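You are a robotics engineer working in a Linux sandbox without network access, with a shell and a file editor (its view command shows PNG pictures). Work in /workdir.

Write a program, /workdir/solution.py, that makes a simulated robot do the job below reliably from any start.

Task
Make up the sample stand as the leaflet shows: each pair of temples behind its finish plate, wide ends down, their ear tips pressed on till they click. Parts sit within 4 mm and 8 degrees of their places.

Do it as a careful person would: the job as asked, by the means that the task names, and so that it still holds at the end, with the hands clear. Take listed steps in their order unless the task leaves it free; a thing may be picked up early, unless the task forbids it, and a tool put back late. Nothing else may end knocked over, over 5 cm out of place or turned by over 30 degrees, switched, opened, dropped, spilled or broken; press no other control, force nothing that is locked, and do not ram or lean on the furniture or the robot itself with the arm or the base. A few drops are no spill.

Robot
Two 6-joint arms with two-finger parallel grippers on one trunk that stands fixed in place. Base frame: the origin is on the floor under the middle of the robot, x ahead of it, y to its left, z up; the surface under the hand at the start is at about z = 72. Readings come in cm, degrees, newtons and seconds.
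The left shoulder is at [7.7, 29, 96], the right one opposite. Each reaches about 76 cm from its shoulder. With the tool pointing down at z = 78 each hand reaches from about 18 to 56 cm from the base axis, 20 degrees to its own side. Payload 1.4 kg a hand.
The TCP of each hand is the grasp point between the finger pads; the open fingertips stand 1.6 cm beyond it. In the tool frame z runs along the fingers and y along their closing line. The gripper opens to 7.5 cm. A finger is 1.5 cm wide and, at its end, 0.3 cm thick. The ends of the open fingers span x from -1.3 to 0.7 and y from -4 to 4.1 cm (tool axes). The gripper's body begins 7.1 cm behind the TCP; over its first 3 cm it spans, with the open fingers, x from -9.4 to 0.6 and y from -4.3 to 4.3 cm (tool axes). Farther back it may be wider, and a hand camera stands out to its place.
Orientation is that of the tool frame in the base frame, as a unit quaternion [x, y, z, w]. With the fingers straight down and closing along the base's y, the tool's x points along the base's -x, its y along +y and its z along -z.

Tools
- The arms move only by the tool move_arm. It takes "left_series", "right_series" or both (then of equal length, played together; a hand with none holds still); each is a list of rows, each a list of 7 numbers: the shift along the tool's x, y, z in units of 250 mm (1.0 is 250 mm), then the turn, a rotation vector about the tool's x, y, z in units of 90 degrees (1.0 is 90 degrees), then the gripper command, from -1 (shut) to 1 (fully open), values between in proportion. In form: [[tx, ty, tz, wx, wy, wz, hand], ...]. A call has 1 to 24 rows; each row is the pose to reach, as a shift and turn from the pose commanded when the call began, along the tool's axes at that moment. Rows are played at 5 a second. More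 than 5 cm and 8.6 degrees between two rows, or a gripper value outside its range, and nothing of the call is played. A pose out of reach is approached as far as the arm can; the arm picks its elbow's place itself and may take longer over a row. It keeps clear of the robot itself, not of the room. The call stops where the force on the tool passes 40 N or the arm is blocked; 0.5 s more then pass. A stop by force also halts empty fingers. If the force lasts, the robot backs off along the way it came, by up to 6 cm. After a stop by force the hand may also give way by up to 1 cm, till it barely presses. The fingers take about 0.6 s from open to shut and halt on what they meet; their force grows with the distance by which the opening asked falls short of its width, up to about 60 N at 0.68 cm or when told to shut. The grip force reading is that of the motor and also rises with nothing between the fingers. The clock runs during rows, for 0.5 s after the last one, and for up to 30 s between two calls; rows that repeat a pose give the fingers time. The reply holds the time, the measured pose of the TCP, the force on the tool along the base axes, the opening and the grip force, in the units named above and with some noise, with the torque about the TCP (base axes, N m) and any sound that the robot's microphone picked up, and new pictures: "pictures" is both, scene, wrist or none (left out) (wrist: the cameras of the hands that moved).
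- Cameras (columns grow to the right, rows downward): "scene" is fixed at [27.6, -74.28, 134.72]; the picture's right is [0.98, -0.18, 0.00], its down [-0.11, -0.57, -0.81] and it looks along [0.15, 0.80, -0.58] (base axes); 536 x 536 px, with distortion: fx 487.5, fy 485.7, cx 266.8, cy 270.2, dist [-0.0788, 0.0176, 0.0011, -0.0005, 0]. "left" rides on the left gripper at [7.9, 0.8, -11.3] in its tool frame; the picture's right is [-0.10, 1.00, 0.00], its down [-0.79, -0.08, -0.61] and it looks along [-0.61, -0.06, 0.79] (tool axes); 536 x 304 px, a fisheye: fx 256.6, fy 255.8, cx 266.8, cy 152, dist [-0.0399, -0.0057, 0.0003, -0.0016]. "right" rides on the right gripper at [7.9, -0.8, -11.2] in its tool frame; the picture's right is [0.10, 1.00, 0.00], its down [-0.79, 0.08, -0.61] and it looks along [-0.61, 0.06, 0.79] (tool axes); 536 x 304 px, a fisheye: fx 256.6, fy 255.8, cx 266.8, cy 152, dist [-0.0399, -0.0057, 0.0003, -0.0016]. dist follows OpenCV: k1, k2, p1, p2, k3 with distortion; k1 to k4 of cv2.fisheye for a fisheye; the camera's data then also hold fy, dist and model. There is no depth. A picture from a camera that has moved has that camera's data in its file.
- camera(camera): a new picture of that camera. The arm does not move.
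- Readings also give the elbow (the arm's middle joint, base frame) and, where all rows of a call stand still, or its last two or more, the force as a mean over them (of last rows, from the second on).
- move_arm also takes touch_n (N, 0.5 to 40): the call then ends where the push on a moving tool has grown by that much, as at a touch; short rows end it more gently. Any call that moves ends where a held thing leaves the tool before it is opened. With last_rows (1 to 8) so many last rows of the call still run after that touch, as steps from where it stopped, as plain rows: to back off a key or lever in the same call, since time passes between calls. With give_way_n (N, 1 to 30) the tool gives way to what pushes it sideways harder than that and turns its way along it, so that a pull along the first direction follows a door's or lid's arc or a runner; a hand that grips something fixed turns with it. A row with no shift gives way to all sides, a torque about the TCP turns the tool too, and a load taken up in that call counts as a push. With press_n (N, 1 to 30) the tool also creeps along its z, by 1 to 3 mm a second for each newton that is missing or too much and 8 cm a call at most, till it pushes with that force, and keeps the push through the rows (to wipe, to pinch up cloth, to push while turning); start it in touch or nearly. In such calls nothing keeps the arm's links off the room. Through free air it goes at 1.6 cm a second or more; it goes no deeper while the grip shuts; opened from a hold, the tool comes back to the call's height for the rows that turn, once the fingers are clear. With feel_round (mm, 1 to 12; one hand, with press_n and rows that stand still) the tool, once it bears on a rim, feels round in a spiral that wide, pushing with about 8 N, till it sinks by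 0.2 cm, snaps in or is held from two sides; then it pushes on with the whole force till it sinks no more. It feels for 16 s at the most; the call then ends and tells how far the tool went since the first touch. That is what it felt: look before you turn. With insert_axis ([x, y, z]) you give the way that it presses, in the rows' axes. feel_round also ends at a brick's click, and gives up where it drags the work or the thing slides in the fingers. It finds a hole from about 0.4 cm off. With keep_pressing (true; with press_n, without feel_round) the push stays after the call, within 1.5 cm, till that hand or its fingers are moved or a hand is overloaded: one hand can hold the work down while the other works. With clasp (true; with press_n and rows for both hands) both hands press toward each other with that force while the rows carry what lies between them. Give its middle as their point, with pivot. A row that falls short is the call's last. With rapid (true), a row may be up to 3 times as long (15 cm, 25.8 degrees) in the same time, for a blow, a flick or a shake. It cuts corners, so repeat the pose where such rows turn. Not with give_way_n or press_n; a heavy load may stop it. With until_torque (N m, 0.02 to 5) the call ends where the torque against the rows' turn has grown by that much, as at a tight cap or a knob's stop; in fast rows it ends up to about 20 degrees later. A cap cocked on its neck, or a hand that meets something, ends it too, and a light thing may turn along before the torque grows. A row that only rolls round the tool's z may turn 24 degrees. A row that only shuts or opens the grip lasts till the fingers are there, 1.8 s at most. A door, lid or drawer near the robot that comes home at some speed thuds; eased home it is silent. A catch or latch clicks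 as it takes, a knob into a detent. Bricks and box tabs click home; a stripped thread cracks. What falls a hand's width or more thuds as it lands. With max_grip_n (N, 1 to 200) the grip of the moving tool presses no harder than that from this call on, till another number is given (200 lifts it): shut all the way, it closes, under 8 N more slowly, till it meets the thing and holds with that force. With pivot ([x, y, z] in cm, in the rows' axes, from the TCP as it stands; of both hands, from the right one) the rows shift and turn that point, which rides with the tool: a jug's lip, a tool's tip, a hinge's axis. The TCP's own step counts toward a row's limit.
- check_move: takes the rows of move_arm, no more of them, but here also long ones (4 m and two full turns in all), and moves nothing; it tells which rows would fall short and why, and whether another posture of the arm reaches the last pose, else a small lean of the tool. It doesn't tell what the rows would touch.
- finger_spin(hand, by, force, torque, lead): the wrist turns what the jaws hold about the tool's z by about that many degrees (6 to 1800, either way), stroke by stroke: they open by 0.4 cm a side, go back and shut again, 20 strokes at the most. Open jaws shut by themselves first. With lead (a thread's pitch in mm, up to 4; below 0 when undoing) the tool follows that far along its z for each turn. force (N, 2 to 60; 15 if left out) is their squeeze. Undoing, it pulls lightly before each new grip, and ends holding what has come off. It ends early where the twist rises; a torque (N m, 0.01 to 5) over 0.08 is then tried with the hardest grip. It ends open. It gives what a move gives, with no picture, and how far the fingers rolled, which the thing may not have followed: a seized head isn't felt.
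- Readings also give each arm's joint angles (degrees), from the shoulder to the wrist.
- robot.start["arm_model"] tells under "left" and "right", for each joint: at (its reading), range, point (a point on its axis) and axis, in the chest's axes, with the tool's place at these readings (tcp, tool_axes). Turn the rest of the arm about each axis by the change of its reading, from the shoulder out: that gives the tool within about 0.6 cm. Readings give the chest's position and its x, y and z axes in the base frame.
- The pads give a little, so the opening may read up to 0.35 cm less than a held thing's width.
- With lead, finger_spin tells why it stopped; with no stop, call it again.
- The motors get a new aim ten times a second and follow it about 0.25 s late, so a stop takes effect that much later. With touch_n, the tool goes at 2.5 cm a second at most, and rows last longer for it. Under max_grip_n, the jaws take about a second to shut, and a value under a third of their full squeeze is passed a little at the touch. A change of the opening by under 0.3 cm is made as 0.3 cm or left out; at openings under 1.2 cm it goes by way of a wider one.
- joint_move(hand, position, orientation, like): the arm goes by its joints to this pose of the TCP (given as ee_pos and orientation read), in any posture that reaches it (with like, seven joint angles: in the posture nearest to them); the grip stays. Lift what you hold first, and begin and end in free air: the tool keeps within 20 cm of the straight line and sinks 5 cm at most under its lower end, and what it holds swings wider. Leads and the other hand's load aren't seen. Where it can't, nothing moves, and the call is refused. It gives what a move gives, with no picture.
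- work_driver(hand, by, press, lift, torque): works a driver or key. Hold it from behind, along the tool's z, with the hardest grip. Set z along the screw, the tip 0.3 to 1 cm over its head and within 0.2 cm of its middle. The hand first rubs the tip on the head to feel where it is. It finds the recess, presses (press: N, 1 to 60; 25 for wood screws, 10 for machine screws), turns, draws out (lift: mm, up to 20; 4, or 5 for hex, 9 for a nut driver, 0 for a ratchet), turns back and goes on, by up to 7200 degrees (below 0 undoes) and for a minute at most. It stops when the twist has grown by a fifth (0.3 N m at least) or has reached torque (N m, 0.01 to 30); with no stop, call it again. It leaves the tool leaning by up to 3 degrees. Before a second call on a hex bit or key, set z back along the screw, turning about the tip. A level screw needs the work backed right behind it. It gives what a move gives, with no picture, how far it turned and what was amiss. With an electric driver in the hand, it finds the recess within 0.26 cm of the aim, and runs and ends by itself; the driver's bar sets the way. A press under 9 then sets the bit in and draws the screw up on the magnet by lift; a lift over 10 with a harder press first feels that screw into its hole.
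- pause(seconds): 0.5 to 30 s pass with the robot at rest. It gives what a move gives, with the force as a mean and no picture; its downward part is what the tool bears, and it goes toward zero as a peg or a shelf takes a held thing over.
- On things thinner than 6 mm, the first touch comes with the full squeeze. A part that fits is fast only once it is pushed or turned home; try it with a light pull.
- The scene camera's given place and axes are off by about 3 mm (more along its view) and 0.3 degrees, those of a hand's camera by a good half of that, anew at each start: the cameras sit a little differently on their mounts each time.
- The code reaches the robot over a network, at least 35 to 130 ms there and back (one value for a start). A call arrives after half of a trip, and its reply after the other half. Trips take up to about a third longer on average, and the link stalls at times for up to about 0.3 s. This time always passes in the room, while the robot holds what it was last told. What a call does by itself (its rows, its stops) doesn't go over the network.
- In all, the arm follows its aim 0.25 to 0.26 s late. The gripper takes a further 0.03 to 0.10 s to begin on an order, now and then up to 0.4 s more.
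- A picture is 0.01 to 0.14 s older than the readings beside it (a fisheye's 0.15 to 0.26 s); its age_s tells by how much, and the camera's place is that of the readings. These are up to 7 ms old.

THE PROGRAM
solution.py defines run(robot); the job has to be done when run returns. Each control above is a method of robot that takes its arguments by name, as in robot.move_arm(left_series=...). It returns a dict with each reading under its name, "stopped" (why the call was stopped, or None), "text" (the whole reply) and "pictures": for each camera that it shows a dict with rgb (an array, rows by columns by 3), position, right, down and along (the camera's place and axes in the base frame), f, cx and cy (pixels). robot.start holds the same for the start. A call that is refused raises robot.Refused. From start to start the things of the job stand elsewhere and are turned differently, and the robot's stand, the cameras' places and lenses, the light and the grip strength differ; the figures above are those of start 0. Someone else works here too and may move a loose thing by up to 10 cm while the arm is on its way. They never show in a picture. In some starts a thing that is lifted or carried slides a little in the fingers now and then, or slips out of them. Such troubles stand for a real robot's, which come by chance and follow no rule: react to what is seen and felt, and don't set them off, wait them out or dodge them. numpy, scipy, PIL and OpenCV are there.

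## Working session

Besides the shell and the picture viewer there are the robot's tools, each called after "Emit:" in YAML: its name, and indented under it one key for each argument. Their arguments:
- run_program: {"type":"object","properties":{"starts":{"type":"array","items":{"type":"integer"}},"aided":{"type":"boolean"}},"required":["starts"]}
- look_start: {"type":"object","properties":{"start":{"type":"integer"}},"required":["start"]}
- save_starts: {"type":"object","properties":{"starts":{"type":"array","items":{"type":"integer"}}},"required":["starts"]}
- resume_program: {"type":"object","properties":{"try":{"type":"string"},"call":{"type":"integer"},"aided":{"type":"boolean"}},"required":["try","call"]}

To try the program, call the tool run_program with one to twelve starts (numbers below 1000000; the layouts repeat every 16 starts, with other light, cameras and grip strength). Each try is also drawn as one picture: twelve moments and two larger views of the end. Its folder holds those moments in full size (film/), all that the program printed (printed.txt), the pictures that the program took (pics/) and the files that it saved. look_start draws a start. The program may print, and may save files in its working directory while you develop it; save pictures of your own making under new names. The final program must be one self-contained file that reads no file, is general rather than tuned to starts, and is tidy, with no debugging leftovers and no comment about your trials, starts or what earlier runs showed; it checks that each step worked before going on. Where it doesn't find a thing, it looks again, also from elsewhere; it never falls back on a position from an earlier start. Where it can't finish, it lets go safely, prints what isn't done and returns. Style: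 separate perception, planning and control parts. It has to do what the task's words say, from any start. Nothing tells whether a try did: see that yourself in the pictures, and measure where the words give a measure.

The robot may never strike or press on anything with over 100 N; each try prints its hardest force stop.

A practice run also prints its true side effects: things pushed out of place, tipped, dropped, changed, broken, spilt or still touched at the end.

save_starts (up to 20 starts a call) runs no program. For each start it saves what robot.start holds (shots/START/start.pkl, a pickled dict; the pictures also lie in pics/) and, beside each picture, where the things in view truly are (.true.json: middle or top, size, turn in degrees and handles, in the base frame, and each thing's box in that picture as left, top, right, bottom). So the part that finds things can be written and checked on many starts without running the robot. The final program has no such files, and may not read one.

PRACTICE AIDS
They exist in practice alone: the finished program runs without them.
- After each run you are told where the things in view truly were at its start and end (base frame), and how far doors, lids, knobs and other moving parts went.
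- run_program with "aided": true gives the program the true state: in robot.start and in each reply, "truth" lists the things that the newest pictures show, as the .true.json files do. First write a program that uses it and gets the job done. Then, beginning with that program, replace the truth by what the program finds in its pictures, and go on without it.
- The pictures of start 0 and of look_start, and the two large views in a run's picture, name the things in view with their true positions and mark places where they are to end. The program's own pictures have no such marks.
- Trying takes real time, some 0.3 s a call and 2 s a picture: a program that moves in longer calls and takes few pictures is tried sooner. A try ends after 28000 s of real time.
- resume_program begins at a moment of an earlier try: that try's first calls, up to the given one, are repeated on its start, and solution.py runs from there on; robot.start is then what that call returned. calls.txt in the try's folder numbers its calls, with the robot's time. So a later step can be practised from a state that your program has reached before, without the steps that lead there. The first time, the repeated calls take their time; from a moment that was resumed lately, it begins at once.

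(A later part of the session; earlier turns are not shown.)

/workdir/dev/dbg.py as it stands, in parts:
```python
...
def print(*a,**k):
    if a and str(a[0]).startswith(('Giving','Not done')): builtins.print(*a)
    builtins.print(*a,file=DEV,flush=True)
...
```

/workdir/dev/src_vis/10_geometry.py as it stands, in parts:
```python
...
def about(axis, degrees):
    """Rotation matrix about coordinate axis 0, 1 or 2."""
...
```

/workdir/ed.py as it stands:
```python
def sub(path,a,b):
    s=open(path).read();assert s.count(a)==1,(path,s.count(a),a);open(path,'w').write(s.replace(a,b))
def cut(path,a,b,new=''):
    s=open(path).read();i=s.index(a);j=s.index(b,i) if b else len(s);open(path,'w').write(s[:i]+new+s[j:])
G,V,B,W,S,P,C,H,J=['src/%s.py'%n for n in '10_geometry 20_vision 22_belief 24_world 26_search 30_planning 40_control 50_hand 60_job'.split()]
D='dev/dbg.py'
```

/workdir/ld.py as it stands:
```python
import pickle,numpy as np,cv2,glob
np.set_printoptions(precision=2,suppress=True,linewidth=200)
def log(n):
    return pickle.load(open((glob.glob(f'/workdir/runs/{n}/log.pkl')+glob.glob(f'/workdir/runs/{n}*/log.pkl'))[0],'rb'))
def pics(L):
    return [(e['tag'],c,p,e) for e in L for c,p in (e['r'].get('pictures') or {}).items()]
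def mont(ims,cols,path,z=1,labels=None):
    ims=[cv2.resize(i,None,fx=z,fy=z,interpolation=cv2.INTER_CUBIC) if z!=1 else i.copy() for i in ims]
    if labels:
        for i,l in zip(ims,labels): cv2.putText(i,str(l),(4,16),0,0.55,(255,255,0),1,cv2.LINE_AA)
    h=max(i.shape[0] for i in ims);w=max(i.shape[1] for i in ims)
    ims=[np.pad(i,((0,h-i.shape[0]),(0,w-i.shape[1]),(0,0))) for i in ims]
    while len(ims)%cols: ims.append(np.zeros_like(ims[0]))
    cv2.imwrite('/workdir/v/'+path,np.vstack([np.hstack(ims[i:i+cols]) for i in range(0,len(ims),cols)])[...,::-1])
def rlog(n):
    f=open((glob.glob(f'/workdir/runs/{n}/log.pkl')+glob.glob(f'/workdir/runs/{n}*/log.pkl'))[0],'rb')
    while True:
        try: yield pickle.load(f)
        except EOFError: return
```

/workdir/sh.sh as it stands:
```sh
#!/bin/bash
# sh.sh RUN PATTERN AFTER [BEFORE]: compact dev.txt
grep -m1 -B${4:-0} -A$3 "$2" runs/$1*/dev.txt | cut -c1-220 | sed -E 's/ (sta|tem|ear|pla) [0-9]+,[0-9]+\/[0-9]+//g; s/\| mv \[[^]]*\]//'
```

```bash
cd /workdir; for s in 64 70 75; do echo == $s; grep -E "LEAN|STRAI|Trying|Giving|DROP|NO VAN|jaws|left \[|END" runs/029_start$s/dev.txt | cut -c1-170; done; grep -E "PICK|PLACE|Trying|  q |dip" runs/029_start72/dev.txt | cut -c1-120
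```

```text
== 64
[228 325s] LEAN nickel temple [-0.32  0.55  0.04] temple [-0.8 -0.1]/0 tip [-0.8 -0.1]/0
[232 330s] LEAN nickel temple [-2.83 -0.1   0.02] temple [-0.7  2.7]/3
[232 330s] STRAIGHTEN blue ear tip left hand, yaw 90, pitch 48, depth 2.2
[241 349s]    jaws 0 2 w 0.9 25.1 pad [ -1.19   5.8  124.98] lean [-2.8  -0.05] temple [-0.8  1.7]/3
[248 361s]    jaws 2.3 200 w 2.29 0.1 pad [ -1.44   2.21 129.65] lean [-2.8  -0.05] temple [0.2 1.6]/2
[250 363s] left [ 1.06 -0.2   0.03] temple [0.2 1.6]/2
[255 374s] LEAN nickel temple [ 2.68 -0.14  0.  ] temple [ 0.  -2.2]/3 tip [-0.3 -5.2]/3
[255 374s] STRAIGHTEN blue ear tip left hand, yaw 90, pitch 36, depth 2.2
[267 390s]    jaws 0 2 w 0.9 23.6 pad [ -1.06  -5.75 125.83] lean [ 2.67 -0.3 ] temple [-1.  -2.1]/3 tip [-1.3 -5.1]/3
[274 401s]    jaws 2.3 200 w 2.29 0.0 pad [ -0.18  -2.17 126.29] lean [ 2.67 -0.3 ] temple [ 0.  -2.2]/3 tip [-0.3 -5.2]/3
[276 404s] left [-0.49 -0.21  0.  ] temple [ 0.  -2.2]/3 tip [-0.3 -5.2]/3
[281 412s] LEAN nickel temple [-2.51 -0.06 -0.01] temple [0.2 1.6]/3
[281 412s] STRAIGHTEN blue ear tip left hand, yaw 90, pitch 36, depth 2.2
[294 434s]    jaws 0 2 w 0.94 6.3 pad [  0.25   6.04 127.86] lean [-2.51 -0.15] temple [0.2 1.6]/3
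[301 443s]    jaws 2.3 200 w 2.34 0.1 pad [  0.23   0.99 127.87] lean [-2.51 -0.15] temple [0.3 2.6]/3
[303 445s] left [-0.02 -0.25  0.05] temple [0.3 2.6]/3
[308 456s] LEAN nickel temple [ 2.61 -0.37 -0.01] temple [ 0.  -2.2]/3 tip [-0.3 -5.2]/3
[308 456s] STRAIGHTEN blue ear tip left hand, yaw 90, pitch 36, depth 2.2
[317 470s]    jaws 0 2 w 0.94 6.3 pad [ -0.87  -5.4  127.34] lean [ 2.53 -0.4 ] temple [ 0.  -2.2]/3 tip [-0.3 -5.2]/3
[324 480s]    jaws 2.3 200 w 2.34 0.0 pad [  0.12   0.03 128.06] lean [ 2.53 -0.4 ] temple [ 0.  -2.2]/3 tip [-0.2 -4.2]/3
[326 483s] left [ 4.5  -0.3  -0.02] temple [ 0.  -2.2]/3 tip [-0.2 -4.2]/3
[331 492s] LEAN nickel temple [-2.9   0.01 -0.  ] temple [0.3 2.6]/3
[331 492s] STRAIGHTEN blue ear tip left hand, yaw 90, pitch 48, depth 2.2
[348 518s]    jaws 0 2 w 0.9 22.9 pad [ -0.13   6.9  127.8 ] lean [-2.91 -0.07] temple [0.3 2.6]/3
[355 530s]    jaws 2.3 200 w 2.29 0.0 pad [ -0.05   3.86 130.34] lean [-2.91 -0.07] temple [0.2 1.6]/2
[357 532s] left [ 1.16 -0.21  0.02] temple [0.2 1.6]/2
[362 543s] LEAN nickel temple [2.52 0.04 0.  ] temple [ 0.  -2.2]/3 tip [-0.3 -5.2]/3
[362 543s] STRAIGHTEN blue ear tip left hand, yaw 90, pitch 36, depth 2.2
[378 569s]    jaws 0 2 w 0.9 22.6 pad [ -0.23  -7.35 127.01] lean [ 3.48 -0.44] temple [ 0.  -2.2]/3 tip [ 0.7 -5.2]/3
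[385 580s]    jaws 2.3 200 w 2.29 0.1 pad [ -0.61  -0.83 127.02] lean [ 3.48 -0.44] temple [ 0.  -2.2]/3 tip [-0.3 -5.2]/3
[387 582s] left [ 4.52 -0.46 -0.05] temple [ 0.  -2.2]/3 tip [-0.3 -5.2]/3
[392 593s] LEAN nickel temple [-2.41 -0.12 -0.02] temple [0.2 1.6]/3
[392 593s] STRAIGHTEN blue ear tip left hand, yaw 90, pitch 36, depth 2.2
[401 608s]    jaws 0 2 w 0.9 20.1 pad [ -0.96   4.66 126.63] lean [-2.42 -0.15] temple [-0.8  1.7]/3
[408 620s]    jaws 2.3 200 w 2.29 0.0 pad [ -0.96   1.56 126.69] lean [-2.42 -0.15] temple [0.3 2.6]/3
[410 622s] left [-0.1  -0.26  0.04] temple [0.3 2.6]/3
[414 637s] END cpu 57
== 70
[185 296s] LEAN nickel temple [ 2.22  0.12 -0.01] temple [-0.2 -2.2]/3 tip [-0.6 -4.4]/3
[185 296s] STRAIGHTEN blue ear tip right hand, yaw 270, pitch 28, depth 2.2
[193 309s]    jaws 0 2 w 0.9 21.6 pad [ -0.69  -3.01 126.43] lean [ 0.98 -0.23] temple [-1.2 -2.5]/3 tip [-0.6 -4.4]/3
[200 318s]    jaws 2.3 200 w 2.3 0.1 pad [ -0.45  -1.78 126.17] lean [ 0.98 -0.23] temple [-1.2 -2.5]/3 tip [-0.3 -5.4]/3
[202 320s] left [ 0.84 -0.17  0.04] temple [-1.2 -2.5]/3 tip [-0.3 -5.4]/3
[207 328s] LEAN nickel temple [2.48 0.3  0.03] temple [-0.6 -3. ]/3
[207 328s] STRAIGHTEN blue ear tip right hand, yaw 270, pitch 24, depth 2.2
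[215 346s]    jaws 0 2 w 0.94 5.9 pad [  0.3   -3.97 127.39] lean [1.67 0.19] temple [-0.6 -3. ]/3
[222 354s]    jaws 2.3 200 w 2.26 0.1 pad [ -0.28  -0.96 127.52] lean [1.67 0.19] temple [ 0.3 -2.7]/3
[224 357s] left [1.11 0.3  0.03] temple [ 0.3 -2.7]/3
[229 368s] LEAN nickel temple [2.43 0.18 0.07] temple [-1.2 -2.5]/3 tip [-0.3 -5.4]/3
[229 368s] STRAIGHTEN blue ear tip right hand, yaw 270, pitch 28, depth 2.2
[236 380s]    jaws 0 2 w 0.9 25.5 pad [  0.56  -3.83 126.26] lean [1.53 0.27] temple [-1.2 -2.5]/3 tip [-1.3 -5.7]/3
[243 392s]    jaws 2.3 200 w 2.3 0.0 pad [ -0.48  -2.26 126.14] lean [1.53 0.27] temple [-1.2 -2.5]/3 tip [-1.3 -5.7]/3
[245 394s] left [1.06 0.09 0.  ] temple [-1.2 -2.5]/3 tip [-1.3 -5.7]/3
[250 402s] LEAN nickel temple [2.33 0.51 0.09] temple [-0.6 -3. ]/3
[250 402s] STRAIGHTEN blue ear tip right hand, yaw 270, pitch 24, depth 2.2
[258 419s]    jaws 0 2 w 0.9 25.3 pad [  1.12  -4.68 126.57] lean [1.55 0.36] temple [-0.6 -3. ]/3 tip [-0.  -4.9]/3
[265 431s]    jaws 2.3 200 w 2.3 0.0 pad [  0.26  -3.24 126.64] lean [1.55 0.36] temple [-0.9 -2.1]/3 tip [-1.  -5.2]/3
[267 433s] left [1.04 0.14 0.07] temple [-0.9 -2.1]/3 tip [-1.  -5.2]/3
[272 444s] LEAN nickel temple [2.53 0.18 0.04] temple [-1.2 -2.5]/3 tip [-0.3 -5.4]/3
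[272 444s] STRAIGHTEN blue ear tip right hand, yaw 270, pitch 28, depth 2.2
[279 456s]    jaws 0 2 w 0.9 27.2 pad [  0.48  -3.16 126.66] lean [1.55 0.22] temple [-1.2 -2.5]/3 tip [-1.3 -5.7]/3
[286 468s]    jaws 2.3 200 w 2.3 0.1 pad [  0.56  -2.16 126.58] lean [1.55 0.22] temple [-1.2 -2.5]/3 tip [-1.3 -5.7]/3
[288 470s] left [ 1.11  0.04 -0.01] temple [-1.2 -2.5]/3 tip [-1.3 -5.7]/3
[293 478s] LEAN nickel temple [ 1.73  0.03 -0.03] temple [-0.9 -2.1]/3
[293 478s] STRAIGHTEN blue ear tip right hand, yaw 270, pitch 24, depth 2.2
[303 498s]    jaws 0 2 w 0.9 23.7 pad [ -0.2   -3.13 126.69] lean [ 1.07 -0.28] temple [-0.9 -2.1]/3
[310 507s]    jaws 2.3 200 w 2.3 0.2 pad [ -0.46  -2.69 126.98] lean [ 1.07 -0.28] temple [-0.9 -2.1]/3
[312 510s] left [ 0.89 -0.27 -0.03] temple [-0.9 -2.1]/3
[317 521s] LEAN nickel temple [ 2.54  0.09 -0.  ] temple [-1.2 -2.5]/3 tip [-0.3 -5.4]/3
[317 521s] STRAIGHTEN blue ear tip right hand, yaw 270, pitch 28, depth 2.2
[324 533s]    jaws 0 2 w 0.97 5.9 pad [  0.85  -3.63 126.4 ] lean [1.66 0.15] temple [-1.2 -2.5]/3 tip [-0.3 -5.4]/3
[331 542s]    jaws 2.3 200 w 2.26 0.1 pad [ -0.02  -0.47 126.32] lean [1.66 0.15] temple [-1.2 -2.5]/3 tip [-0.3 -5.4]/3
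[333 545s] left [1.07 0.08 0.01] temple [-1.2 -2.5]/3 tip [-0.3 -5.4]/3
[338 553s] LEAN nickel temple [2.22 0.27 0.06] temple [-0.6 -3. ]/3
[338 553s] STRAIGHTEN blue ear tip right hand, yaw 270, pitch 24, depth 2.2
[346 570s]    jaws 0 2 w 0.94 16.8 pad [  0.86  -3.66 125.31] lean [1.49 0.14] temple [-0.6 -3. ]/3
[353 581s]    jaws 2.3 200 w 2.3 0.0 pad [  0.4   -2.68 125.34] lean [1.49 0.14] temple [-0.9 -2.1]/3
[355 583s] left [1.1  0.01 0.01] temple [-0.9 -2.1]/3
[359 595s] END cpu 65
== 75
[198 310s] LEAN nickel temple [-1.32  0.13 -0.02] temple [0.2 1.6]/1
[202 315s] LEAN nickel temple [-1.74 -0.02 -0.16] temple [1.1 2.4]/2 tip [1.2 3.4]/2
[202 315s] STRAIGHTEN blue ear tip right hand, yaw 90, pitch 32, depth 2.2
[213 336s]    jaws 0 2 w 0.96 5.5 pad [ -1.35   4.09 127.35] lean [-1.74 -0.04] temple [0.1 2.5]/2 tip [0.2 3.5]/2
[218 343s]    jaws 2.3 200 w 2.36 0.0 pad [ -0.52   0.9  128.76] lean [-1.74 -0.04] temple [1.1 2.4]/2 tip [1.3 4.4]/2
[220 345s] left [0.31 0.09 0.03] temple [1.1 2.4]/2 tip [1.3 4.4]/2
[225 356s] LEAN nickel temple [-1.6  -0.06 -0.01] temple [0.2 1.6]/2
[225 356s] STRAIGHTEN blue ear tip right hand, yaw 90, pitch 28, depth 2.2
[235 371s]    jaws 0 2 w 0.96 1.9 pad [  0.79   2.94 126.94] lean [-1.64 -0.11] temple [1.2 1.5]/2
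[242 380s]    jaws 2.3 200 w 2.26 0.1 pad [  0.29  -0.52 126.67] lean [-1.64 -0.11] temple [-0.  -0.4]/0
[244 382s] left [ 1.82 -0.01 -0.  ] temple [-0.  -0.4]/0
[249 390s] LEAN nickel temple [-2.46  0.23 -0.02] temple [1.1 2.4]/3 tip [0.3 4.5]/3
[249 390s] STRAIGHTEN blue ear tip right hand, yaw 90, pitch 32, depth 2.2
[257 403s]    jaws 0 2 w 0.9 18.4 pad [  0.14   6.38 127.47] lean [-2.42  0.11] temple [1.1 2.4]/3 tip [0.3 4.5]/3
[264 415s]    jaws 2.3 200 w 2.33 0.0 pad [ -0.2    1.87 127.85] lean [-2.42  0.11] temple [0.1 2.5]/3 tip [0.5 5.5]/3
[266 417s] left [-0.34  0.09 -0.02] temple [0.1 2.5]/3 tip [0.5 5.5]/3
[271 425s] LEAN nickel temple [ 0.83  0.07 -0.01] temple [-0.  -0.4]/1
[275 432s] LEAN nickel temple [-1.85  0.37 -0.  ] temple [0.1 2.5]/3 tip [0.5 5.5]/3
[275 432s] STRAIGHTEN blue ear tip right hand, yaw 90, pitch 32, depth 2.2
[285 452s]    jaws 0 2 w 0.9 23.3 pad [  1.75   2.89 126.43] lean [-1.25  0.31] temple [1.1 2.4]/3 tip [1.4 5.4]/3
[292 464s]    jaws 2.3 200 w 2.29 0.0 pad [  0.65   1.86 126.13] lean [-1.25  0.31] temple [0.1 2.5]/3 tip [0.5 5.5]/3
[294 467s] left [-0.91  0.16 -0.01] temple [0.1 2.5]/3 tip [0.5 5.5]/3
[299 477s] LEAN nickel temple [ 1.14  0.05 -0.03] temple [-0.  -0.4]/1
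[305 484s] LEAN nickel temple [-2.    0.16 -0.01] temple [0.1 2.5]/3 tip [0.5 5.5]/3
[305 484s] STRAIGHTEN blue ear tip right hand, yaw 90, pitch 32, depth 2.2
[314 503s]    jaws 0 2 w 0.96 2.2 pad [  0.56   2.81 126.33] lean [-1.37  0.24] temple [0.1 2.5]/3 tip [0.5 5.5]/3
[321 512s]    jaws 2.3 200 w 2.26 0.0 pad [ -0.08   1.7  126.15] lean [-1.37  0.24] temple [0.1 2.5]/3 tip [0.5 5.5]/3
[323 515s] left [-0.92  0.12 -0.  ] temple [0.1 2.5]/3 tip [0.5 5.5]/3
[327 527s] END cpu 57
[24 59s] PICK nickel temple left hand, yaw 90, pitch 60, depth 5.2
[40 87s] PLACE nickel temple stand [-2.   2.6  2. ] nickel
   q [ 35.  65.  56.   3. 125.  26.]
   dip True foot [-0.06 -0.04 -0.62]
[63 120s] PICK nickel temple left hand, yaw 90, pitch 52, depth 2.6
[76 138s] PLACE nickel temple stand [-5.2  2.6  2. ] nickel
   q [ 31.  64.  46.  23. 118.  27.]
   dip True foot [-0.17  0.06 -0.88]
[98 164s] PICK blue ear tip right hand, yaw 90, pitch 64, depth 2.2
[113 187s] PLACE blue ear tip stand [0.   0.   7.95] blue
   q [ 35.  60.  54.   6. 116.  15.]
   dip True foot [ 0.1   0.01 -0.93]
Trying again: the blue ear tip missed its temple
[147 233s] PLACE blue ear tip stand [0.   0.   7.95] blue
   q [ 35.  58.  60.   0. 118.  17.]
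   dip False foot [ 0.06 -0.36 -1.15]
Trying again: the blue ear tip went past its place
[194 284s] PLACE blue ear tip stand [0.   0.   7.95] blue
   q [ 35.  55.  66.  -5. 118.  16.]
   dip False foot [ 0.17 -0.31 -1.41]
Trying again: the blue ear tip went past its place
[217 309s] PLACE blue ear tip ear tip rack [ 4.8 -2.   1.2] None
   q [  3.  33. 145. -61.  72.  -8.]
   dip False foot [-0.04  0.53 -0.03]
   q [  3.  35. 145. -66.  72.  -8.]
   dip True foot [ 0.   -0.06 -0.6 ]
[266 367s] PICK blue ear tip right hand, yaw 90, pitch 64, depth 2.2
[280 386s] PLACE blue ear tip stand [0.   0.   7.95] blue
   q [ 36.  55.  71. -16. 119.  11.]
   dip False foot [ 0.08 -0.36 -1.46]
Trying again: the blue ear tip went past its place
[312 432s] PLACE blue ear tip stand [0.   0.   7.95] blue
   q [ 35.  57.  64.  -7. 117.  13.]
   dip True foot [ 0.03 -0.04 -0.96]
Trying again: the blue ear tip went past its temple
[336 462s] PLACE blue ear tip stand [0.   0.   7.95] blue
   q [ 36.  55.  69. -11. 119.  14.]
   dip False foot [ 0.13 -0.32 -1.17]
Trying again: the blue ear tip went past its place
[350 476s] PLACE blue ear tip ear tip rack [ 4.8 -2.   1.2] None
   q [  3.  37. 146. -71.  71.  -7.]
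   dip True foot [-0.03 -0.09 -0.63]
```

```bash
cd /workdir && cat > t43.py <<'E'
"""truth of tips/temples in stand frame per call: t43.py RUN a b hand"""
from off import *
import sys
name,a,b,h=sys.argv[1],int(sys.argv[2]),int(sys.argv[3]),sys.argv[4];n=-1
for e in rlog(name):
    if e['call']=='event': continue
    n+=1;r=e['r']
    if a<=n<=b and 'clock' in r:
        T=r.get('truth',[]);S=[t for t in T if t['name']=='sample stand'][0];R=about(2,S['yaw'])
        o=['%s %s/%d'%(t['name'].split()[-1][:3],(10*p).round().astype(int),t['tilt']) for t in T for p in [(np.array(t['centre'])-S['centre'])@R-(0,2.6,0)] if abs(p[1])<2 and abs(p[0])<14 and p[2]>3]
        print(n,r['clock'],(10*(np.array(r[h+'_ee_pos'])-S['centre'])@R).round(1),r[h+'_grip_width'],r[h+'_grip_force'],np.delete(r[h+'_joint angles'],2),*o)
    if n>b: break
E
python t43.py 029_start64 316 326 left; echo; python t43.py 029_start64 377 387 left; echo;  python t43.py 029_start75 234 244 right; echo; python t43.py 029_start75 256 266 right
```

```text
317 470.3 [-11.8  10.8 138.3] 0.94 6.3 [ 32.7  42.1  76.6  25.  111.3  26.6] tem [-20  -2  53]/3 tem [-52   3  53]/3 tip [-20  -5 105]/3
318 472.1 [-11.4  15.3 138.8] 0.94 5.9 [ 32.7  42.4  76.6  23.7 112.   26.1] tem [-20   0  53]/1 tem [-52   3  53]/3 tip [-20  -1 105]/1
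319 473.3 [-11.5  15.6 139. ] 0.94 5.9 [ 32.7  42.4  76.6  23.6 112.   26.1] tem [-20   0  53]/1 tem [-52   3  53]/3 tip [-20  -1 105]/1
320 474.5 [-11.1  15.5 139. ] 0.94 5.3 [ 32.7  42.4  76.6  23.5 112.   26.1] tem [-20   0  53]/1 tem [-52   3  53]/3 tip [-20  -1 105]/1
321 475.7 [-11.8  16.6 139.3] 0.94 6.3 [ 32.6  42.4  76.6  23.4 112.2  26.1] tem [-20   0  54]/0 tem [-52   3  53]/3 tip [-20   0 106]/1
322 477.4 [-11.5  16.2 139.1] 0.94 5.8 [ 32.7  42.4  76.7  23.4 112.1  26.4] tem [-20   0  53]/0 tem [-52   3  53]/3 tip [-20   0 105]/0
323 479.2 [-11.8  16.6 139.2] 0.94 5.5 [ 32.6  42.4  76.7  23.4 112.3  27.3] tem [-20   0  53]/0 tem [-52   3  53]/3 tip [-20   0 105]/0
324 480.4 [-12.   16.7 139.1] 2.34 0.0 [ 32.6  42.3  76.7  23.4 112.3  27.2] tem [-20  -2  53]/3 tem [-52   3  53]/3 tip [-20  -4 105]/3
325 482.8 [-13.   14.8 171.6] 2.34 0.1 [ 32.6  40.3  72.6  29.7 112.3  27.2] tem [-20  -2  53]/3 tem [-52   3  53]/3 tip [-20  -4 105]/3

378 569.1 [-11.    8.  138.2] 0.9 22.6 [ 33.1  40.6  79.9  21.6 111.8  26.2] tem [-20  -2  53]/3 tem [-52   2  53]/2 tip [-19  -5 105]/3
379 570.9 [-10.7  10.7 138.3] 0.9 23.0 [ 33.2  40.9  79.9  20.7 112.5  25.8] tem [-20  -1  53]/2 tem [-52   2  53]/2 tip [-20  -2 105]/2
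380 572.7 [-11.3  12.7 138.3] 0.9 22.4 [ 33.1  41.   79.9  20.3 112.8  25.6] tem [-20   0  53]/1 tem [-52   2  53]/2 tip [-20  -1 105]/1
381 574.4 [-11.1  12.6 138.5] 0.9 22.7 [ 33.2  41.   79.9  20.2 112.8  25.6] tem [-20   0  53]/1 tem [-52   2  53]/2 tip [-20  -1 105]/1
382 576.2 [-11.   13.  138.5] 0.9 23.0 [ 33.2  41.   80.   20.  112.9  25.6] tem [-20   0  53]/1 tem [-52   2  53]/2 tip [-20   0 105]/1
383 577.4 [-11.   13.2 138.5] 0.9 22.8 [ 33.2  41.   80.1  19.7 113.1  25.7] tem [-20   1  53]/0 tem [-52   2  53]/2 tip [-20   0 105]/1
384 578.6 [-10.9  13.2 138.6] 0.9 23.5 [ 33.2  41.   80.1  19.7 113.2  25.7] tem [-20   1  53]/0 tem [-52   2  53]/2 tip [-20   0 105]/1
385 579.8 [-10.7  13.6 138.5] 2.29 0.1 [ 33.2  41.   80.2  19.4 113.1  25.6] tem [-20  -2  53]/3 tem [-52   2  53]/3 tip [-20  -5 105]/3
386 582.1 [-11.7  12.5 170.1] 2.29 0.1 [ 33.2  38.7  76.5  25.5 113.1  25.6] tem [-20  -2  53]/3 tem [-52   2  53]/3 tip [-20  -5 105]/3

235 371.1 [-33.   21.7 139.8] 0.96 1.9 [ 38.7  36.   82.3  34.2 102.4  29.6] tem [-51   2  53]/2 tem [-19   1  53]/2 tip [-51   4 105]/2
236 372.9 [-34.3  20.6 139.7] 0.96 2.2 [ 38.7  36.   82.3  34.3 101.8  29.6] tem [-51   2  53]/2 tem [-20   1  53]/1 tip [-51   4 105]/2
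237 374.0 [-34.2  20.1 139.5] 0.96 1.6 [ 38.7  36.   82.3  34.4 101.8  29.6] tem [-51   2  53]/3 tem [-20   1  53]/1 tip [-51   4 105]/3
238 375.2 [-33.2  19.8 139.6] 0.96 2.1 [ 38.7  35.9  82.3  34.6 101.8  29.6] tem [-51   2  53]/3 tem [-20   1  53]/1 tip [-52   5 105]/3
239 376.4 [-33.   19.7 139.6] 0.96 1.4 [ 38.6  35.9  82.3  34.7 101.7  29.6] tem [-51   2  53]/3 tem [-20   1  53]/0 tip [-52   5 105]/3
240 377.5 [-32.7  18.9 139.4] 0.96 2.0 [ 38.6  35.9  82.3  34.9 101.6  29.6] tem [-51   2  53]/3 tem [-20   1  53]/0 tip [-52   5 105]/3
241 378.7 [-33.   18.6 139.4] 0.96 1.5 [ 38.7  35.9  82.3  34.9 101.6  29.6] tem [-51   2  53]/3 tem [-20   0  53]/0 tip [-52   5 105]/3
242 379.9 [-33.3  18.5 139.4] 2.26 0.1 [ 38.7  35.9  82.3  34.9 101.6  29.6] tem [-51   2  53]/3 tem [-20   0  53]/0 tip [-52   5 105]/3
243 382.2 [-31.6  18.6 170.9] 2.26 0.1 [ 38.5  34.7  76.9  42.  101.6  29.5] tem [-51   2  53]/3 tem [-20   0  53]/0 tip [-52   5 105]/3

257 402.8 [-65.5  25.2 140.7] 0.9 18.4 [ 42.3  38.7  78.5  33.4 105.3  32.6] tem [-51   2  53]/3 tem [-20   0  53]/1 tip [-52   5 105]/3
258 404.6 [-66.   23.6 144.4] 0.9 18.9 [ 42.3  38.2  78.5  33.8 104.8  32.8] tem [-52   2  57]/2 tem [-20   0  53]/1 tip [-52   4 108]/3
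259 406.4 [-66.3  23.4 144.4] 0.9 19.0 [ 42.3  38.2  78.5  33.8 104.8  32.8] tem [-52   2  56]/2 tem [-20   0  53]/1 tip [-52   4 108]/2
260 408.1 [-65.2  21.2 141. ] 0.9 18.6 [ 42.3  38.2  79.   33.8 104.6  32.8] tem [-51   0  53]/1 tem [-20   0  53]/1 tip [-50   1 105]/1
261 409.9 [-64.8  21.7 141.2] 0.9 18.4 [ 42.2  38.2  79.   33.8 104.5  32.8] tem [-51   0  53]/1 tem [-20   0  53]/1 tip [-51   1 105]/1
262 411.7 [-64.9  21.7 141.4] 0.9 19.2 [ 42.2  38.2  79.   33.7 104.5  32.8] tem [-51   0  53]/1 tem [-20   0  53]/1 tip [-51   1 105]/1
263 413.4 [-64.8  21.7 141.3] 0.9 18.9 [ 42.2  38.2  79.1  33.7 104.4  32.8] tem [-51   0  53]/1 tem [-20   0  53]/1 tip [-51   1 105]/1
264 414.6 [-65.5  20.9 141.1] 2.33 0.0 [ 42.3  38.2  79.   33.8 104.3  32.8] tem [-52   3  53]/3 tem [-20   0  53]/1 tip [-52   6 105]/3
265 417.0 [-65.8  20.  173.8] 2.33 0.1 [ 42.3  36.8  73.8  40.6 104.3  32.8] tem [-52   3  53]/3 tem [-20   0  53]/1 tip [-52   6 105]/3
```

```bash
cd /workdir
./sh.sh 029_start72 "^\[113 187s\] PLACE" 48; python t43.py 029_start72 113 190 right | cut -c1-150 | awk 'NR%3==0'
```

```text
[113 187s] PLACE blue ear tip stand [0.   0.   7.95] blue
  119 r   67/22 68/5 - T-e [ 0.9 -1.1 -2.4] tilt 2(2) z 85.6
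  120 l  91/16 55/34 54/34 T-e [ 132.7 -189.6 -126. ] tilt 0(3) z 73.2
  122 r   67/22 83/8 71/7 T-e [ 133.9 -189.6 -118.7] tilt 0(2) z 73.2
  123 l  96/16 55/34 54/34 T-e [ 133.9 -190.6 -118.7] tilt 0(1) z 73.2
  130 r   67/22 62/9 61/8 T-e [ 135.5 -191.2 -116.4] tilt 0(1) z 73.2
  131 l  96/16 58/34 58/34 T-e [ 135.5 -191.5 -116.4] tilt 0(1) z 73.2
  133 r   69/22 54/9 68/8 T-e [ 138.4 -190.2 -116.3] tilt 0(2) z 73.2
  134 l  91/16 55/34 55/34 T-e [ 139.  -189.1 -115.5] tilt 0(2) z 73.2
  136 r   69/22 63/9 71/8 T-e [ 137.9 -189.9 -117.1] tilt 0(1) z 73.2
  137 l  95/16 57/34 54/34 T-e [ 138.5 -189.3 -116.3] tilt 0(1) z 73.2
   hover [0. 0.] foot [0.02 0.05 0.43]
   q [ 35.  60.  54.   6. 116.  15.]
  139 r   65/19 69/12 73/14 T-e [ 137.6 -187.8 -103. ] tilt 0(2) z 73.2
  140 l  92/13 55/30 53/34 T-e [ 137.8 -187.4 -102.7] tilt 0(2) z 73.2
   dip True foot [ 0.1   0.01 -0.93]
  142 r   70/22 64/12 67/17 T-e [ 134.9 -186.8  -95.4] tilt 0(1) z 73.2
  143 l  94/9 44/28 59/34 T-e [ 134.9 -186.7  -95.3] tilt 0(1) z 73.2
Trying again: the blue ear tip missed its temple
[147 233s] PLACE blue ear tip stand [0.   0.   7.95] blue
  150 r   65/22 82/7 67/5 T-e [ 136.9 -183.2 -125.3] tilt 0(2) z 73.2
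  151 l  89/16 41/34 37/34 T-e [ 137.5 -183.5 -125.5] tilt 0(3) z 73.2
  153 r   70/22 51/9 69/9 T-e [ 138.7 -185.9 -116.7] tilt 0(1) z 73.2
  154 l  91/16 40/34 40/34 T-e [ 138.8 -186.3 -116.6] tilt 0(1) z 73.2
  161 r   68/22 44/9 77/8 T-e [ 134.6 -187.9 -116. ] tilt 0(2) z 73.2
  162 l  88/16 42/34 38/34 T-e [ 134.7 -188.  -115.9] tilt 0(2) z 73.2
  171 r   68/22 61/9 65/9 T-e [ 137.4 -187.  -115.8] tilt 0(2) z 73.2
  172 l  93/16 42/34 46/34 T-e [ 137.5 -187.1 -115.7] tilt 0(2) z 73.2
  179 r   69/22 53/9 66/9 T-e [ 138.6 -185.3 -116.3] tilt 0(2) z 73.2
  180 l  92/16 44/34 46/34 T-e [ 138.6 -185.3 -116.3] tilt 0(2) z 73.2
  186 r   69/22 59/10 58/9 T-e [ 138.3 -185.4 -115.9] tilt 0(2) z 73.2
  187 l  92/16 42/34 47/34 T-e [ 138.3 -185.5 -115.9] tilt 0(2) z 73.2
   hover [0. 0.] foot [-0.02 -0.04  0.37]
   q [ 35.  58.  60.   0. 118.  17.]
  189 r   66/22 80/11 71/15 T-e [ 136.3 -182.7 -100.8] tilt 0(1) z 73.2
  190 l  92/16 22/29 41/25 T-e [ 136.3 -182.6 -100.7] tilt 0(1) z 73.2
   dip False foot [ 0.06 -0.36 -1.15]
Trying again: the blue ear tip went past its place
[194 284s] PLACE blue ear tip stand [0.   0.   7.95] blue
  197 r   66/22 75/7 67/5 T-e [ 137.2 -185.8 -123.5] tilt 0(1) z 73.2
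  198 l  96/15 43/34 28/34 T-e [ 137.6 -186.2 -124.1] tilt 0(1) z 73.2
  200 r   71/22 60/9 73/9 T-e [ 134.1 -178.2 -116.2] tilt 0(3) z 73.2
  201 l  94/15 49/34 30/30 T-e [ 134.4 -178.4 -116. ] tilt 0(3) z 73.2
  204 r   73/22 62/9 65/9 T-e [ 138.1 -178.8 -116.5] tilt 0(3) z 73.2
  205 l  96/15 51/33 29/34 T-e [ 138.5 -178.6 -116.1] tilt 0(3) z 73.2
  209 r   73/22 61/9 73/9 T-e [ 139.4 -178.9 -116.1] tilt 0(3) z 73.2
  210 l  97/15 51/33 31/34 T-e [ 139.4 -178.8 -116.1] tilt 0(3) z 73.2
   hover [0. 0.] foot [0.03 0.11 0.43]
   q [ 35.  55.  66.  -5. 118.  16.]
116 199.4 [-50.6  25.3 168.9] 0.88 57.3 [ 34.1  59.7  51.6   9.2 116.3  14.6] tem [-20   1  53]/2 tem [-52   2  53]/2
121 208.2 [-53.   24.8 163.3] 0.88 57.2 [ 34.6  59.6  53.9   5.9 117.2  14. ] tem [-20   1  53]/2 tem [-52   2  53]/2
126 212.9 [-55.7  24.  159.3] 0.88 56.5 [ 34.5  59.9  53.8   6.  116.1  15. ] tem [-20   1  53]/2 tem [-52   2  53]/2
129 216.5 [-55.   24.9 161. ] 0.88 57.0 [ 34.6  59.9  53.8   5.7 117.   15. ] tem [-20   1  53]/2 tem [-52   2  53]/2
138 223.0 [-55.1  23.3 146.1] 0.88 56.9 [ 34.5  61.1  53.8   6.  116.2  15. ] tem [-20   1  53]/2 tem [-52   0  53]/0
145 229.7 [-54.6  20.9 139.2] 0.88 56.4 [ 34.9  60.4  58.1   0.8 117.8  15.3] tem [-20   1  53]/2 tem [-51   0  53]/1
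148 235.2 [-54.6  19.3 169.4] 0.88 56.8 [ 34.8  58.   55.3   6.7 117.1  16. ] tem [-20   1  53]/2 tem [-53   0  53]/0
155 243.1 [-52.7  23.1 162.2] 0.88 56.9 [ 34.7  57.9  58.9   0.5 117.7  15.5] tem [-20   1  53]/2 tem [-53   0  53]/0
158 246.7 [-52.2  22.2 161.9] 0.88 56.9 [ 34.8  57.9  59.    0.5 118.4  15.5] tem [-20   1  53]/2 tem [-53   0  53]/0
163 252.6 [-54.5  21.6 157.8] 0.88 56.7 [ 34.8  58.3  58.9   0.7 117.9  16.4] tem [-20   1  53]/2 tem [-52   0  53]/0
166 256.2 [-54.   21.  160.1] 0.88 56.8 [ 34.7  57.9  59.    1.1 117.4  16.4] tem [-20   1  53]/2 tem [-52   0  53]/0
170 259.9 [-53.4  21.5 159.6] 0.88 56.9 [ 34.8  57.9  59.7  -0.1 118.1  16.4] tem [-20   1  53]/2 tem [-52   0  53]/0
175 264.1 [-53.4  20.4 163.3] 0.88 57.1 [ 34.7  57.2  59.8   0.5 117.7  16.4] tem [-20   1  53]/2 tem [-52   0  53]/0
178 267.8 [-54.6  19.7 160.4] 0.88 56.9 [ 34.8  57.5  59.8   0.4 117.5  16.2] tem [-20   1  53]/2 tem [-52   0  53]/0
183 272.0 [-53.6  20.8 161.5] 0.88 56.6 [ 34.8  57.5  59.8   0.  117.9  16.4] tem [-20   1  53]/2 tem [-52   0  53]/0
188 277.0 [-52.2  17.7 144.5] 0.88 56.8 [ 34.8  58.6  60.6   0.  117.9  16.7] tem [-20   1  53]/2 tem [-51  -2  53]/3
```

```bash
cd /workdir && cat t36.py; cat t22.py; cat t24.py; cat ov.py
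```

```text
"""zoomed raw+overlay around held part foot: t36.py run:n,n ..."""
from off import *
ims=[];lab=[];R=45;z=4
for a in sys.argv[1:]:
    name,ns=a.split(':');ns=[int(x) for x in ns.split(',')]
    for n,W,pic,subj,r,last,T0 in replay(name,max(ns)):
        if n in ns:
            p=subj[0];c=W.pixels(pic,apply(p.world,[[0,0,-1.5]]))[0].astype(int)
            im=overlay(W,pic,list(subj),z)[::-1,::-1];raw=cv2.resize(pic.rgb,None,fx=z,fy=z,interpolation=cv2.INTER_CUBIC)
            cut=lambda im:np.pad(im,((2*R*z,2*R*z),(R*z,R*z),(0,0)))[(c[1]+R//2)*z:(c[1]+R//2+3*R)*z,(c[0]+R//2)*z:(c[0]+R//2+R)*z][::-1,::-1]
            ims.append(np.ascontiguousarray(np.hstack([cut(raw),cut(im)])));lab.append(name[-2:]+':%d%s'%(n,pic.name[0]))
            if len(subj)>1:
                t=min(subj[1:],key=lambda t:np.linalg.norm((t.world-p.world)[:2,3]));e=err(last,t,W)
                print(name,n,'temple lean',turn_of(t.local),'T-e',None if e is None else (10*e@W.stand.world[:3,:3]).round(1),'eye',apply(inverse(t.world),W.cameras[pic.name].world[:3,3]).round())
mont(ims,5,'a.png',1,lab)
from ld import *
import sys
# t22.py run:n,n -> raw pictures (rotated) v/a.png
ims=[];lab=[]
for a in sys.argv[1:]:
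    r,ns=a.split(':');ns=[int(x) for x in ns.split(',')];n=-1
    for e in rlog(r):
        if e['call']=='event': continue
        n+=1
        if n in ns:
            for c,p in (e['r'].get('pictures') or {}).items():
                ims.append(np.ascontiguousarray(np.array(p['rgb'])[::-1,::-1]));lab.append(r[-7:]+':%d'%n)
        if n>=max(ns): break
mont(ims,2,'a.png',1.5,lab)
from off import *
name=sys.argv[1];ns=[int(x) for x in sys.argv[2].split(',')];ims=[];lab=[];R=int(sys.argv[3]) if len(sys.argv)>3 else 50
for n,W,pic,subj,r,last,T0 in replay(name,max(ns)):
    if n in ns:
        p=subj[0];z=500//(2*R);im=overlay(W,pic,[p,W.stand,*subj[1:]],z)[::-1,::-1]
        c=W.pixels(pic,apply(p.world,[[0,0,min(p.kind.length/2,1.6)]]))[0].astype(int);im=np.pad(im,((R*z,R*z),(R*z,R*z),(0,0)))
        ims.append(np.ascontiguousarray(im[c[1]*z:(c[1]+2*R)*z,c[0]*z:(c[0]+2*R)*z][::-1,::-1]));lab.append(n)
        eye=W.cameras[pic.name].world[:3,3];s=unit(p.world[:3,3]-eye)
        m=W.belief.sensitivity(p,W.cameras[pic.name],p.world[None,:3,3],s[None]);e=err(last,p,W)
        print(n,pic.name,'dist %.1f'%np.linalg.norm(p.world[:3,3]-eye),'sd along sight %.2f'%np.sqrt(m@W.belief.covariance@m.T)[0,0],'err along',None if e is None else round(e@s,2),'local',p.local[:3,3],turn_of(p.local),'offs',W.tools[pic.name].offsets)
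mont(ims,3,'a.png',1,lab)
import sys,glob,cv2,numpy as np
from ld import mont
# ov.py run:n,n run:n ... -> v/a.png (central crops)
ims=[];lab=[];full='-f' in sys.argv
for a in sys.argv[1:]:
    if a[0]=='-': continue
    r,ns=a.split(':');d=(glob.glob('/workdir/runs/'+r)+glob.glob('/workdir/runs/'+r+'*'))[0]
    for n in ns.split(','):
        im=cv2.imread(d+'/o%04d.jpg'%int(n))[...,::-1]
        ims.append(np.ascontiguousarray(im if full else im[60:,290:790]));lab.append(r[-7:]+':'+n)
mont(ims,2 if full else 3 if len(ims)!=4 else 4,'a.png',.75 if full else 1,lab)
```

```bash
cd /workdir && python ov.py 029_start72:136,137,139,140,142,143 -f
```

```text
(no output)
```

View /workdir/v/a.png

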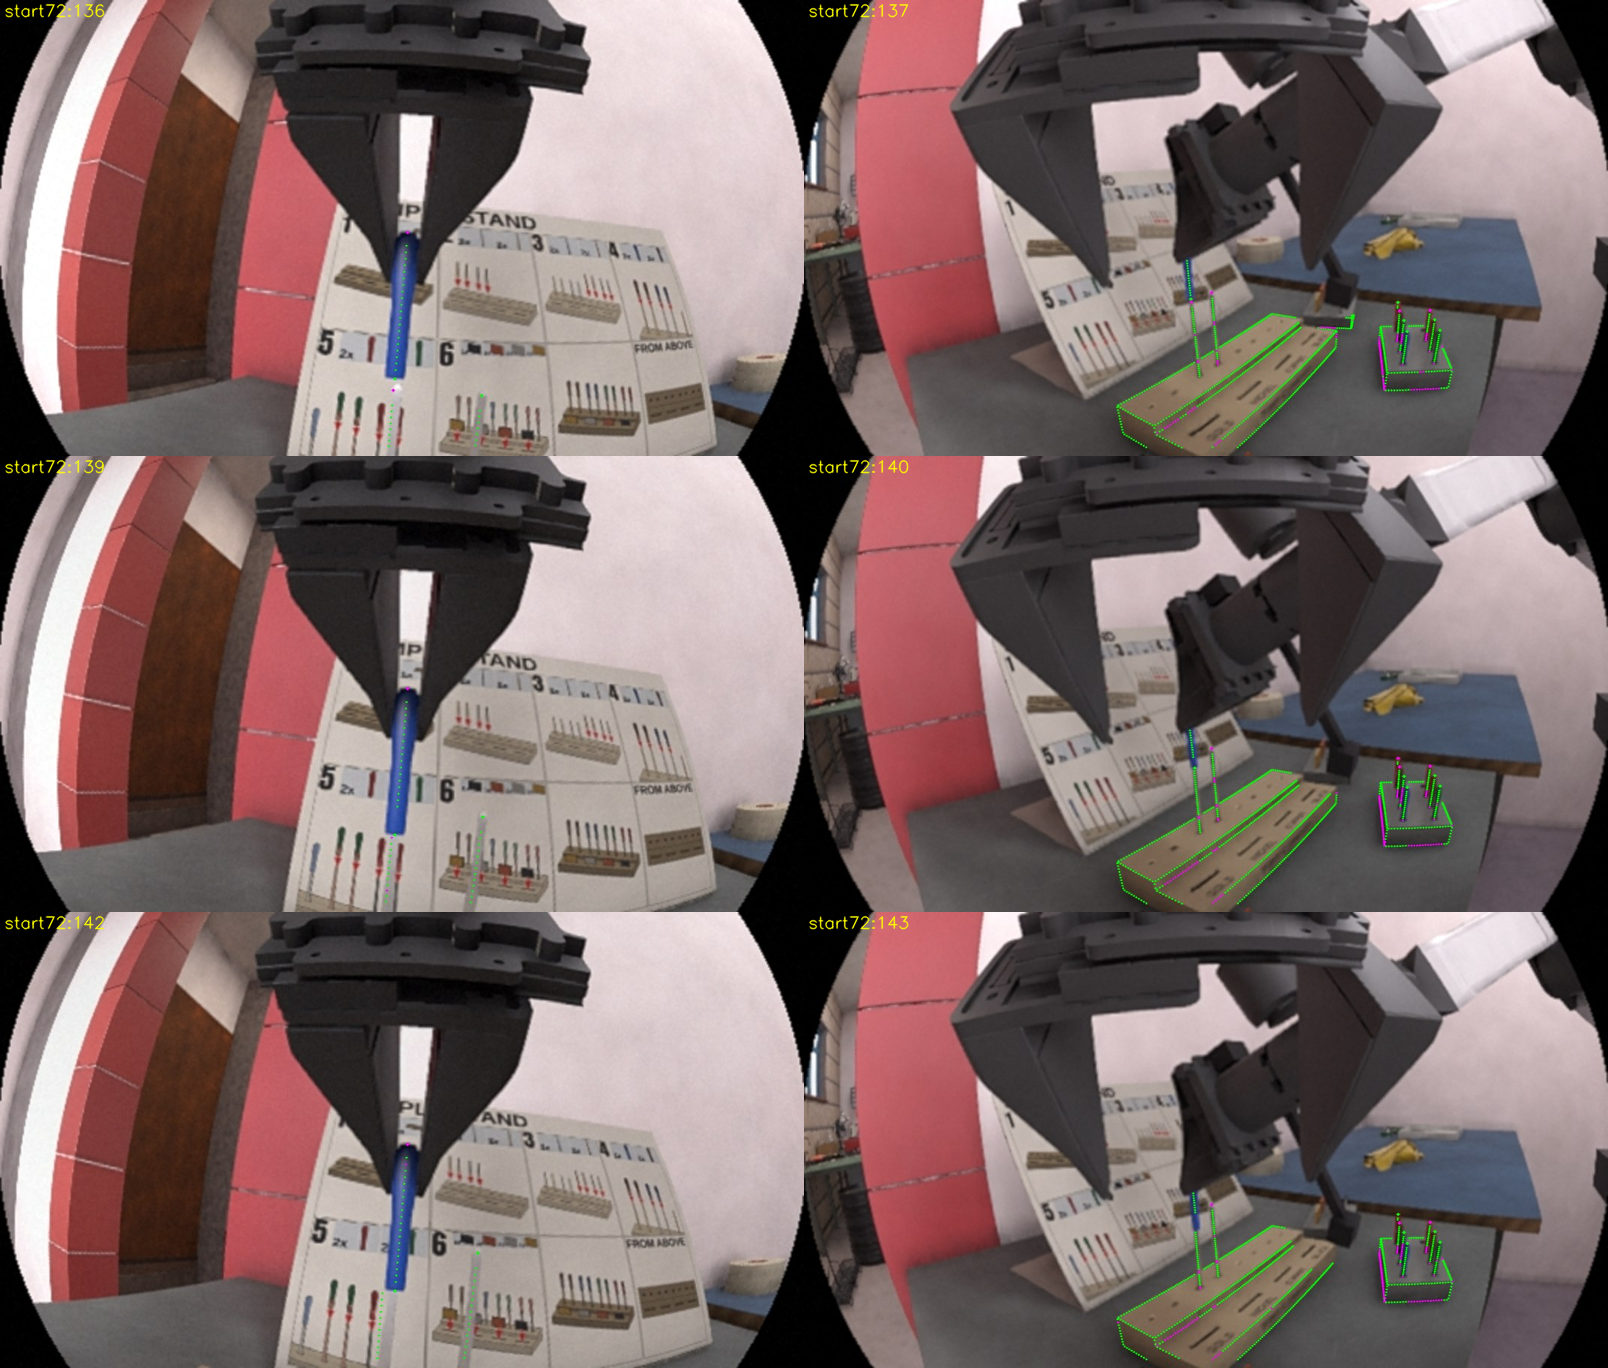

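```bash
cd /workdir && cat > t44.py <<'E'
"""crop of overlay jpg + raw around a point: t44.py run:n,n (centre crop by camera)"""
from ld import *
import sys,glob
ims=[];lab=[]
for a in sys.argv[1:]:
    r,ns=a.split(':');ns=[int(x) for x in ns.split(',')];n=-1;d=glob.glob('/workdir/runs/'+r+'*')[0]
    for e in rlog(r):
        if e['call']=='event': continue
        n+=1
        if n in ns:
            for c,p in e['r']['pictures'].items():
                raw=cv2.resize(np.array(p['rgb'])[::-1,::-1][160:304,225:305],None,fx=3,fy=3,interpolation=cv2.INTER_CUBIC)
                o=cv2.resize(cv2.imread(d+'/o%04d.jpg'%n)[320:608,450:610,::-1],None,fx=1.5,fy=1.5,interpolation=cv2.INTER_CUBIC)
                ims.append(np.ascontiguousarray(np.hstack([raw,o])));lab.append('%d%s'%(n,c[0]))
        if n>=max(ns): break
mont(ims,4,'a.png',.85,lab)
E
grep -B2 -A2 "  q " runs/029_start72/dev.txt | grep -E "^  [0-9]+ " | awk '{printf "%s%s ",$1,$2}'; python t44.py 029_start72:186,187,189,190,209,210,212,213,304,305,307,308
```

```text
54r 56l 57r 89r 91l 92r 137l 139r 140l 187l 189r 190l 210l 212r 213l 229l 233r 234l 256l 259r 260l 305l 307r 308l 322l 324r 325l 347l 349r 350l 364l 367r 368l 
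```

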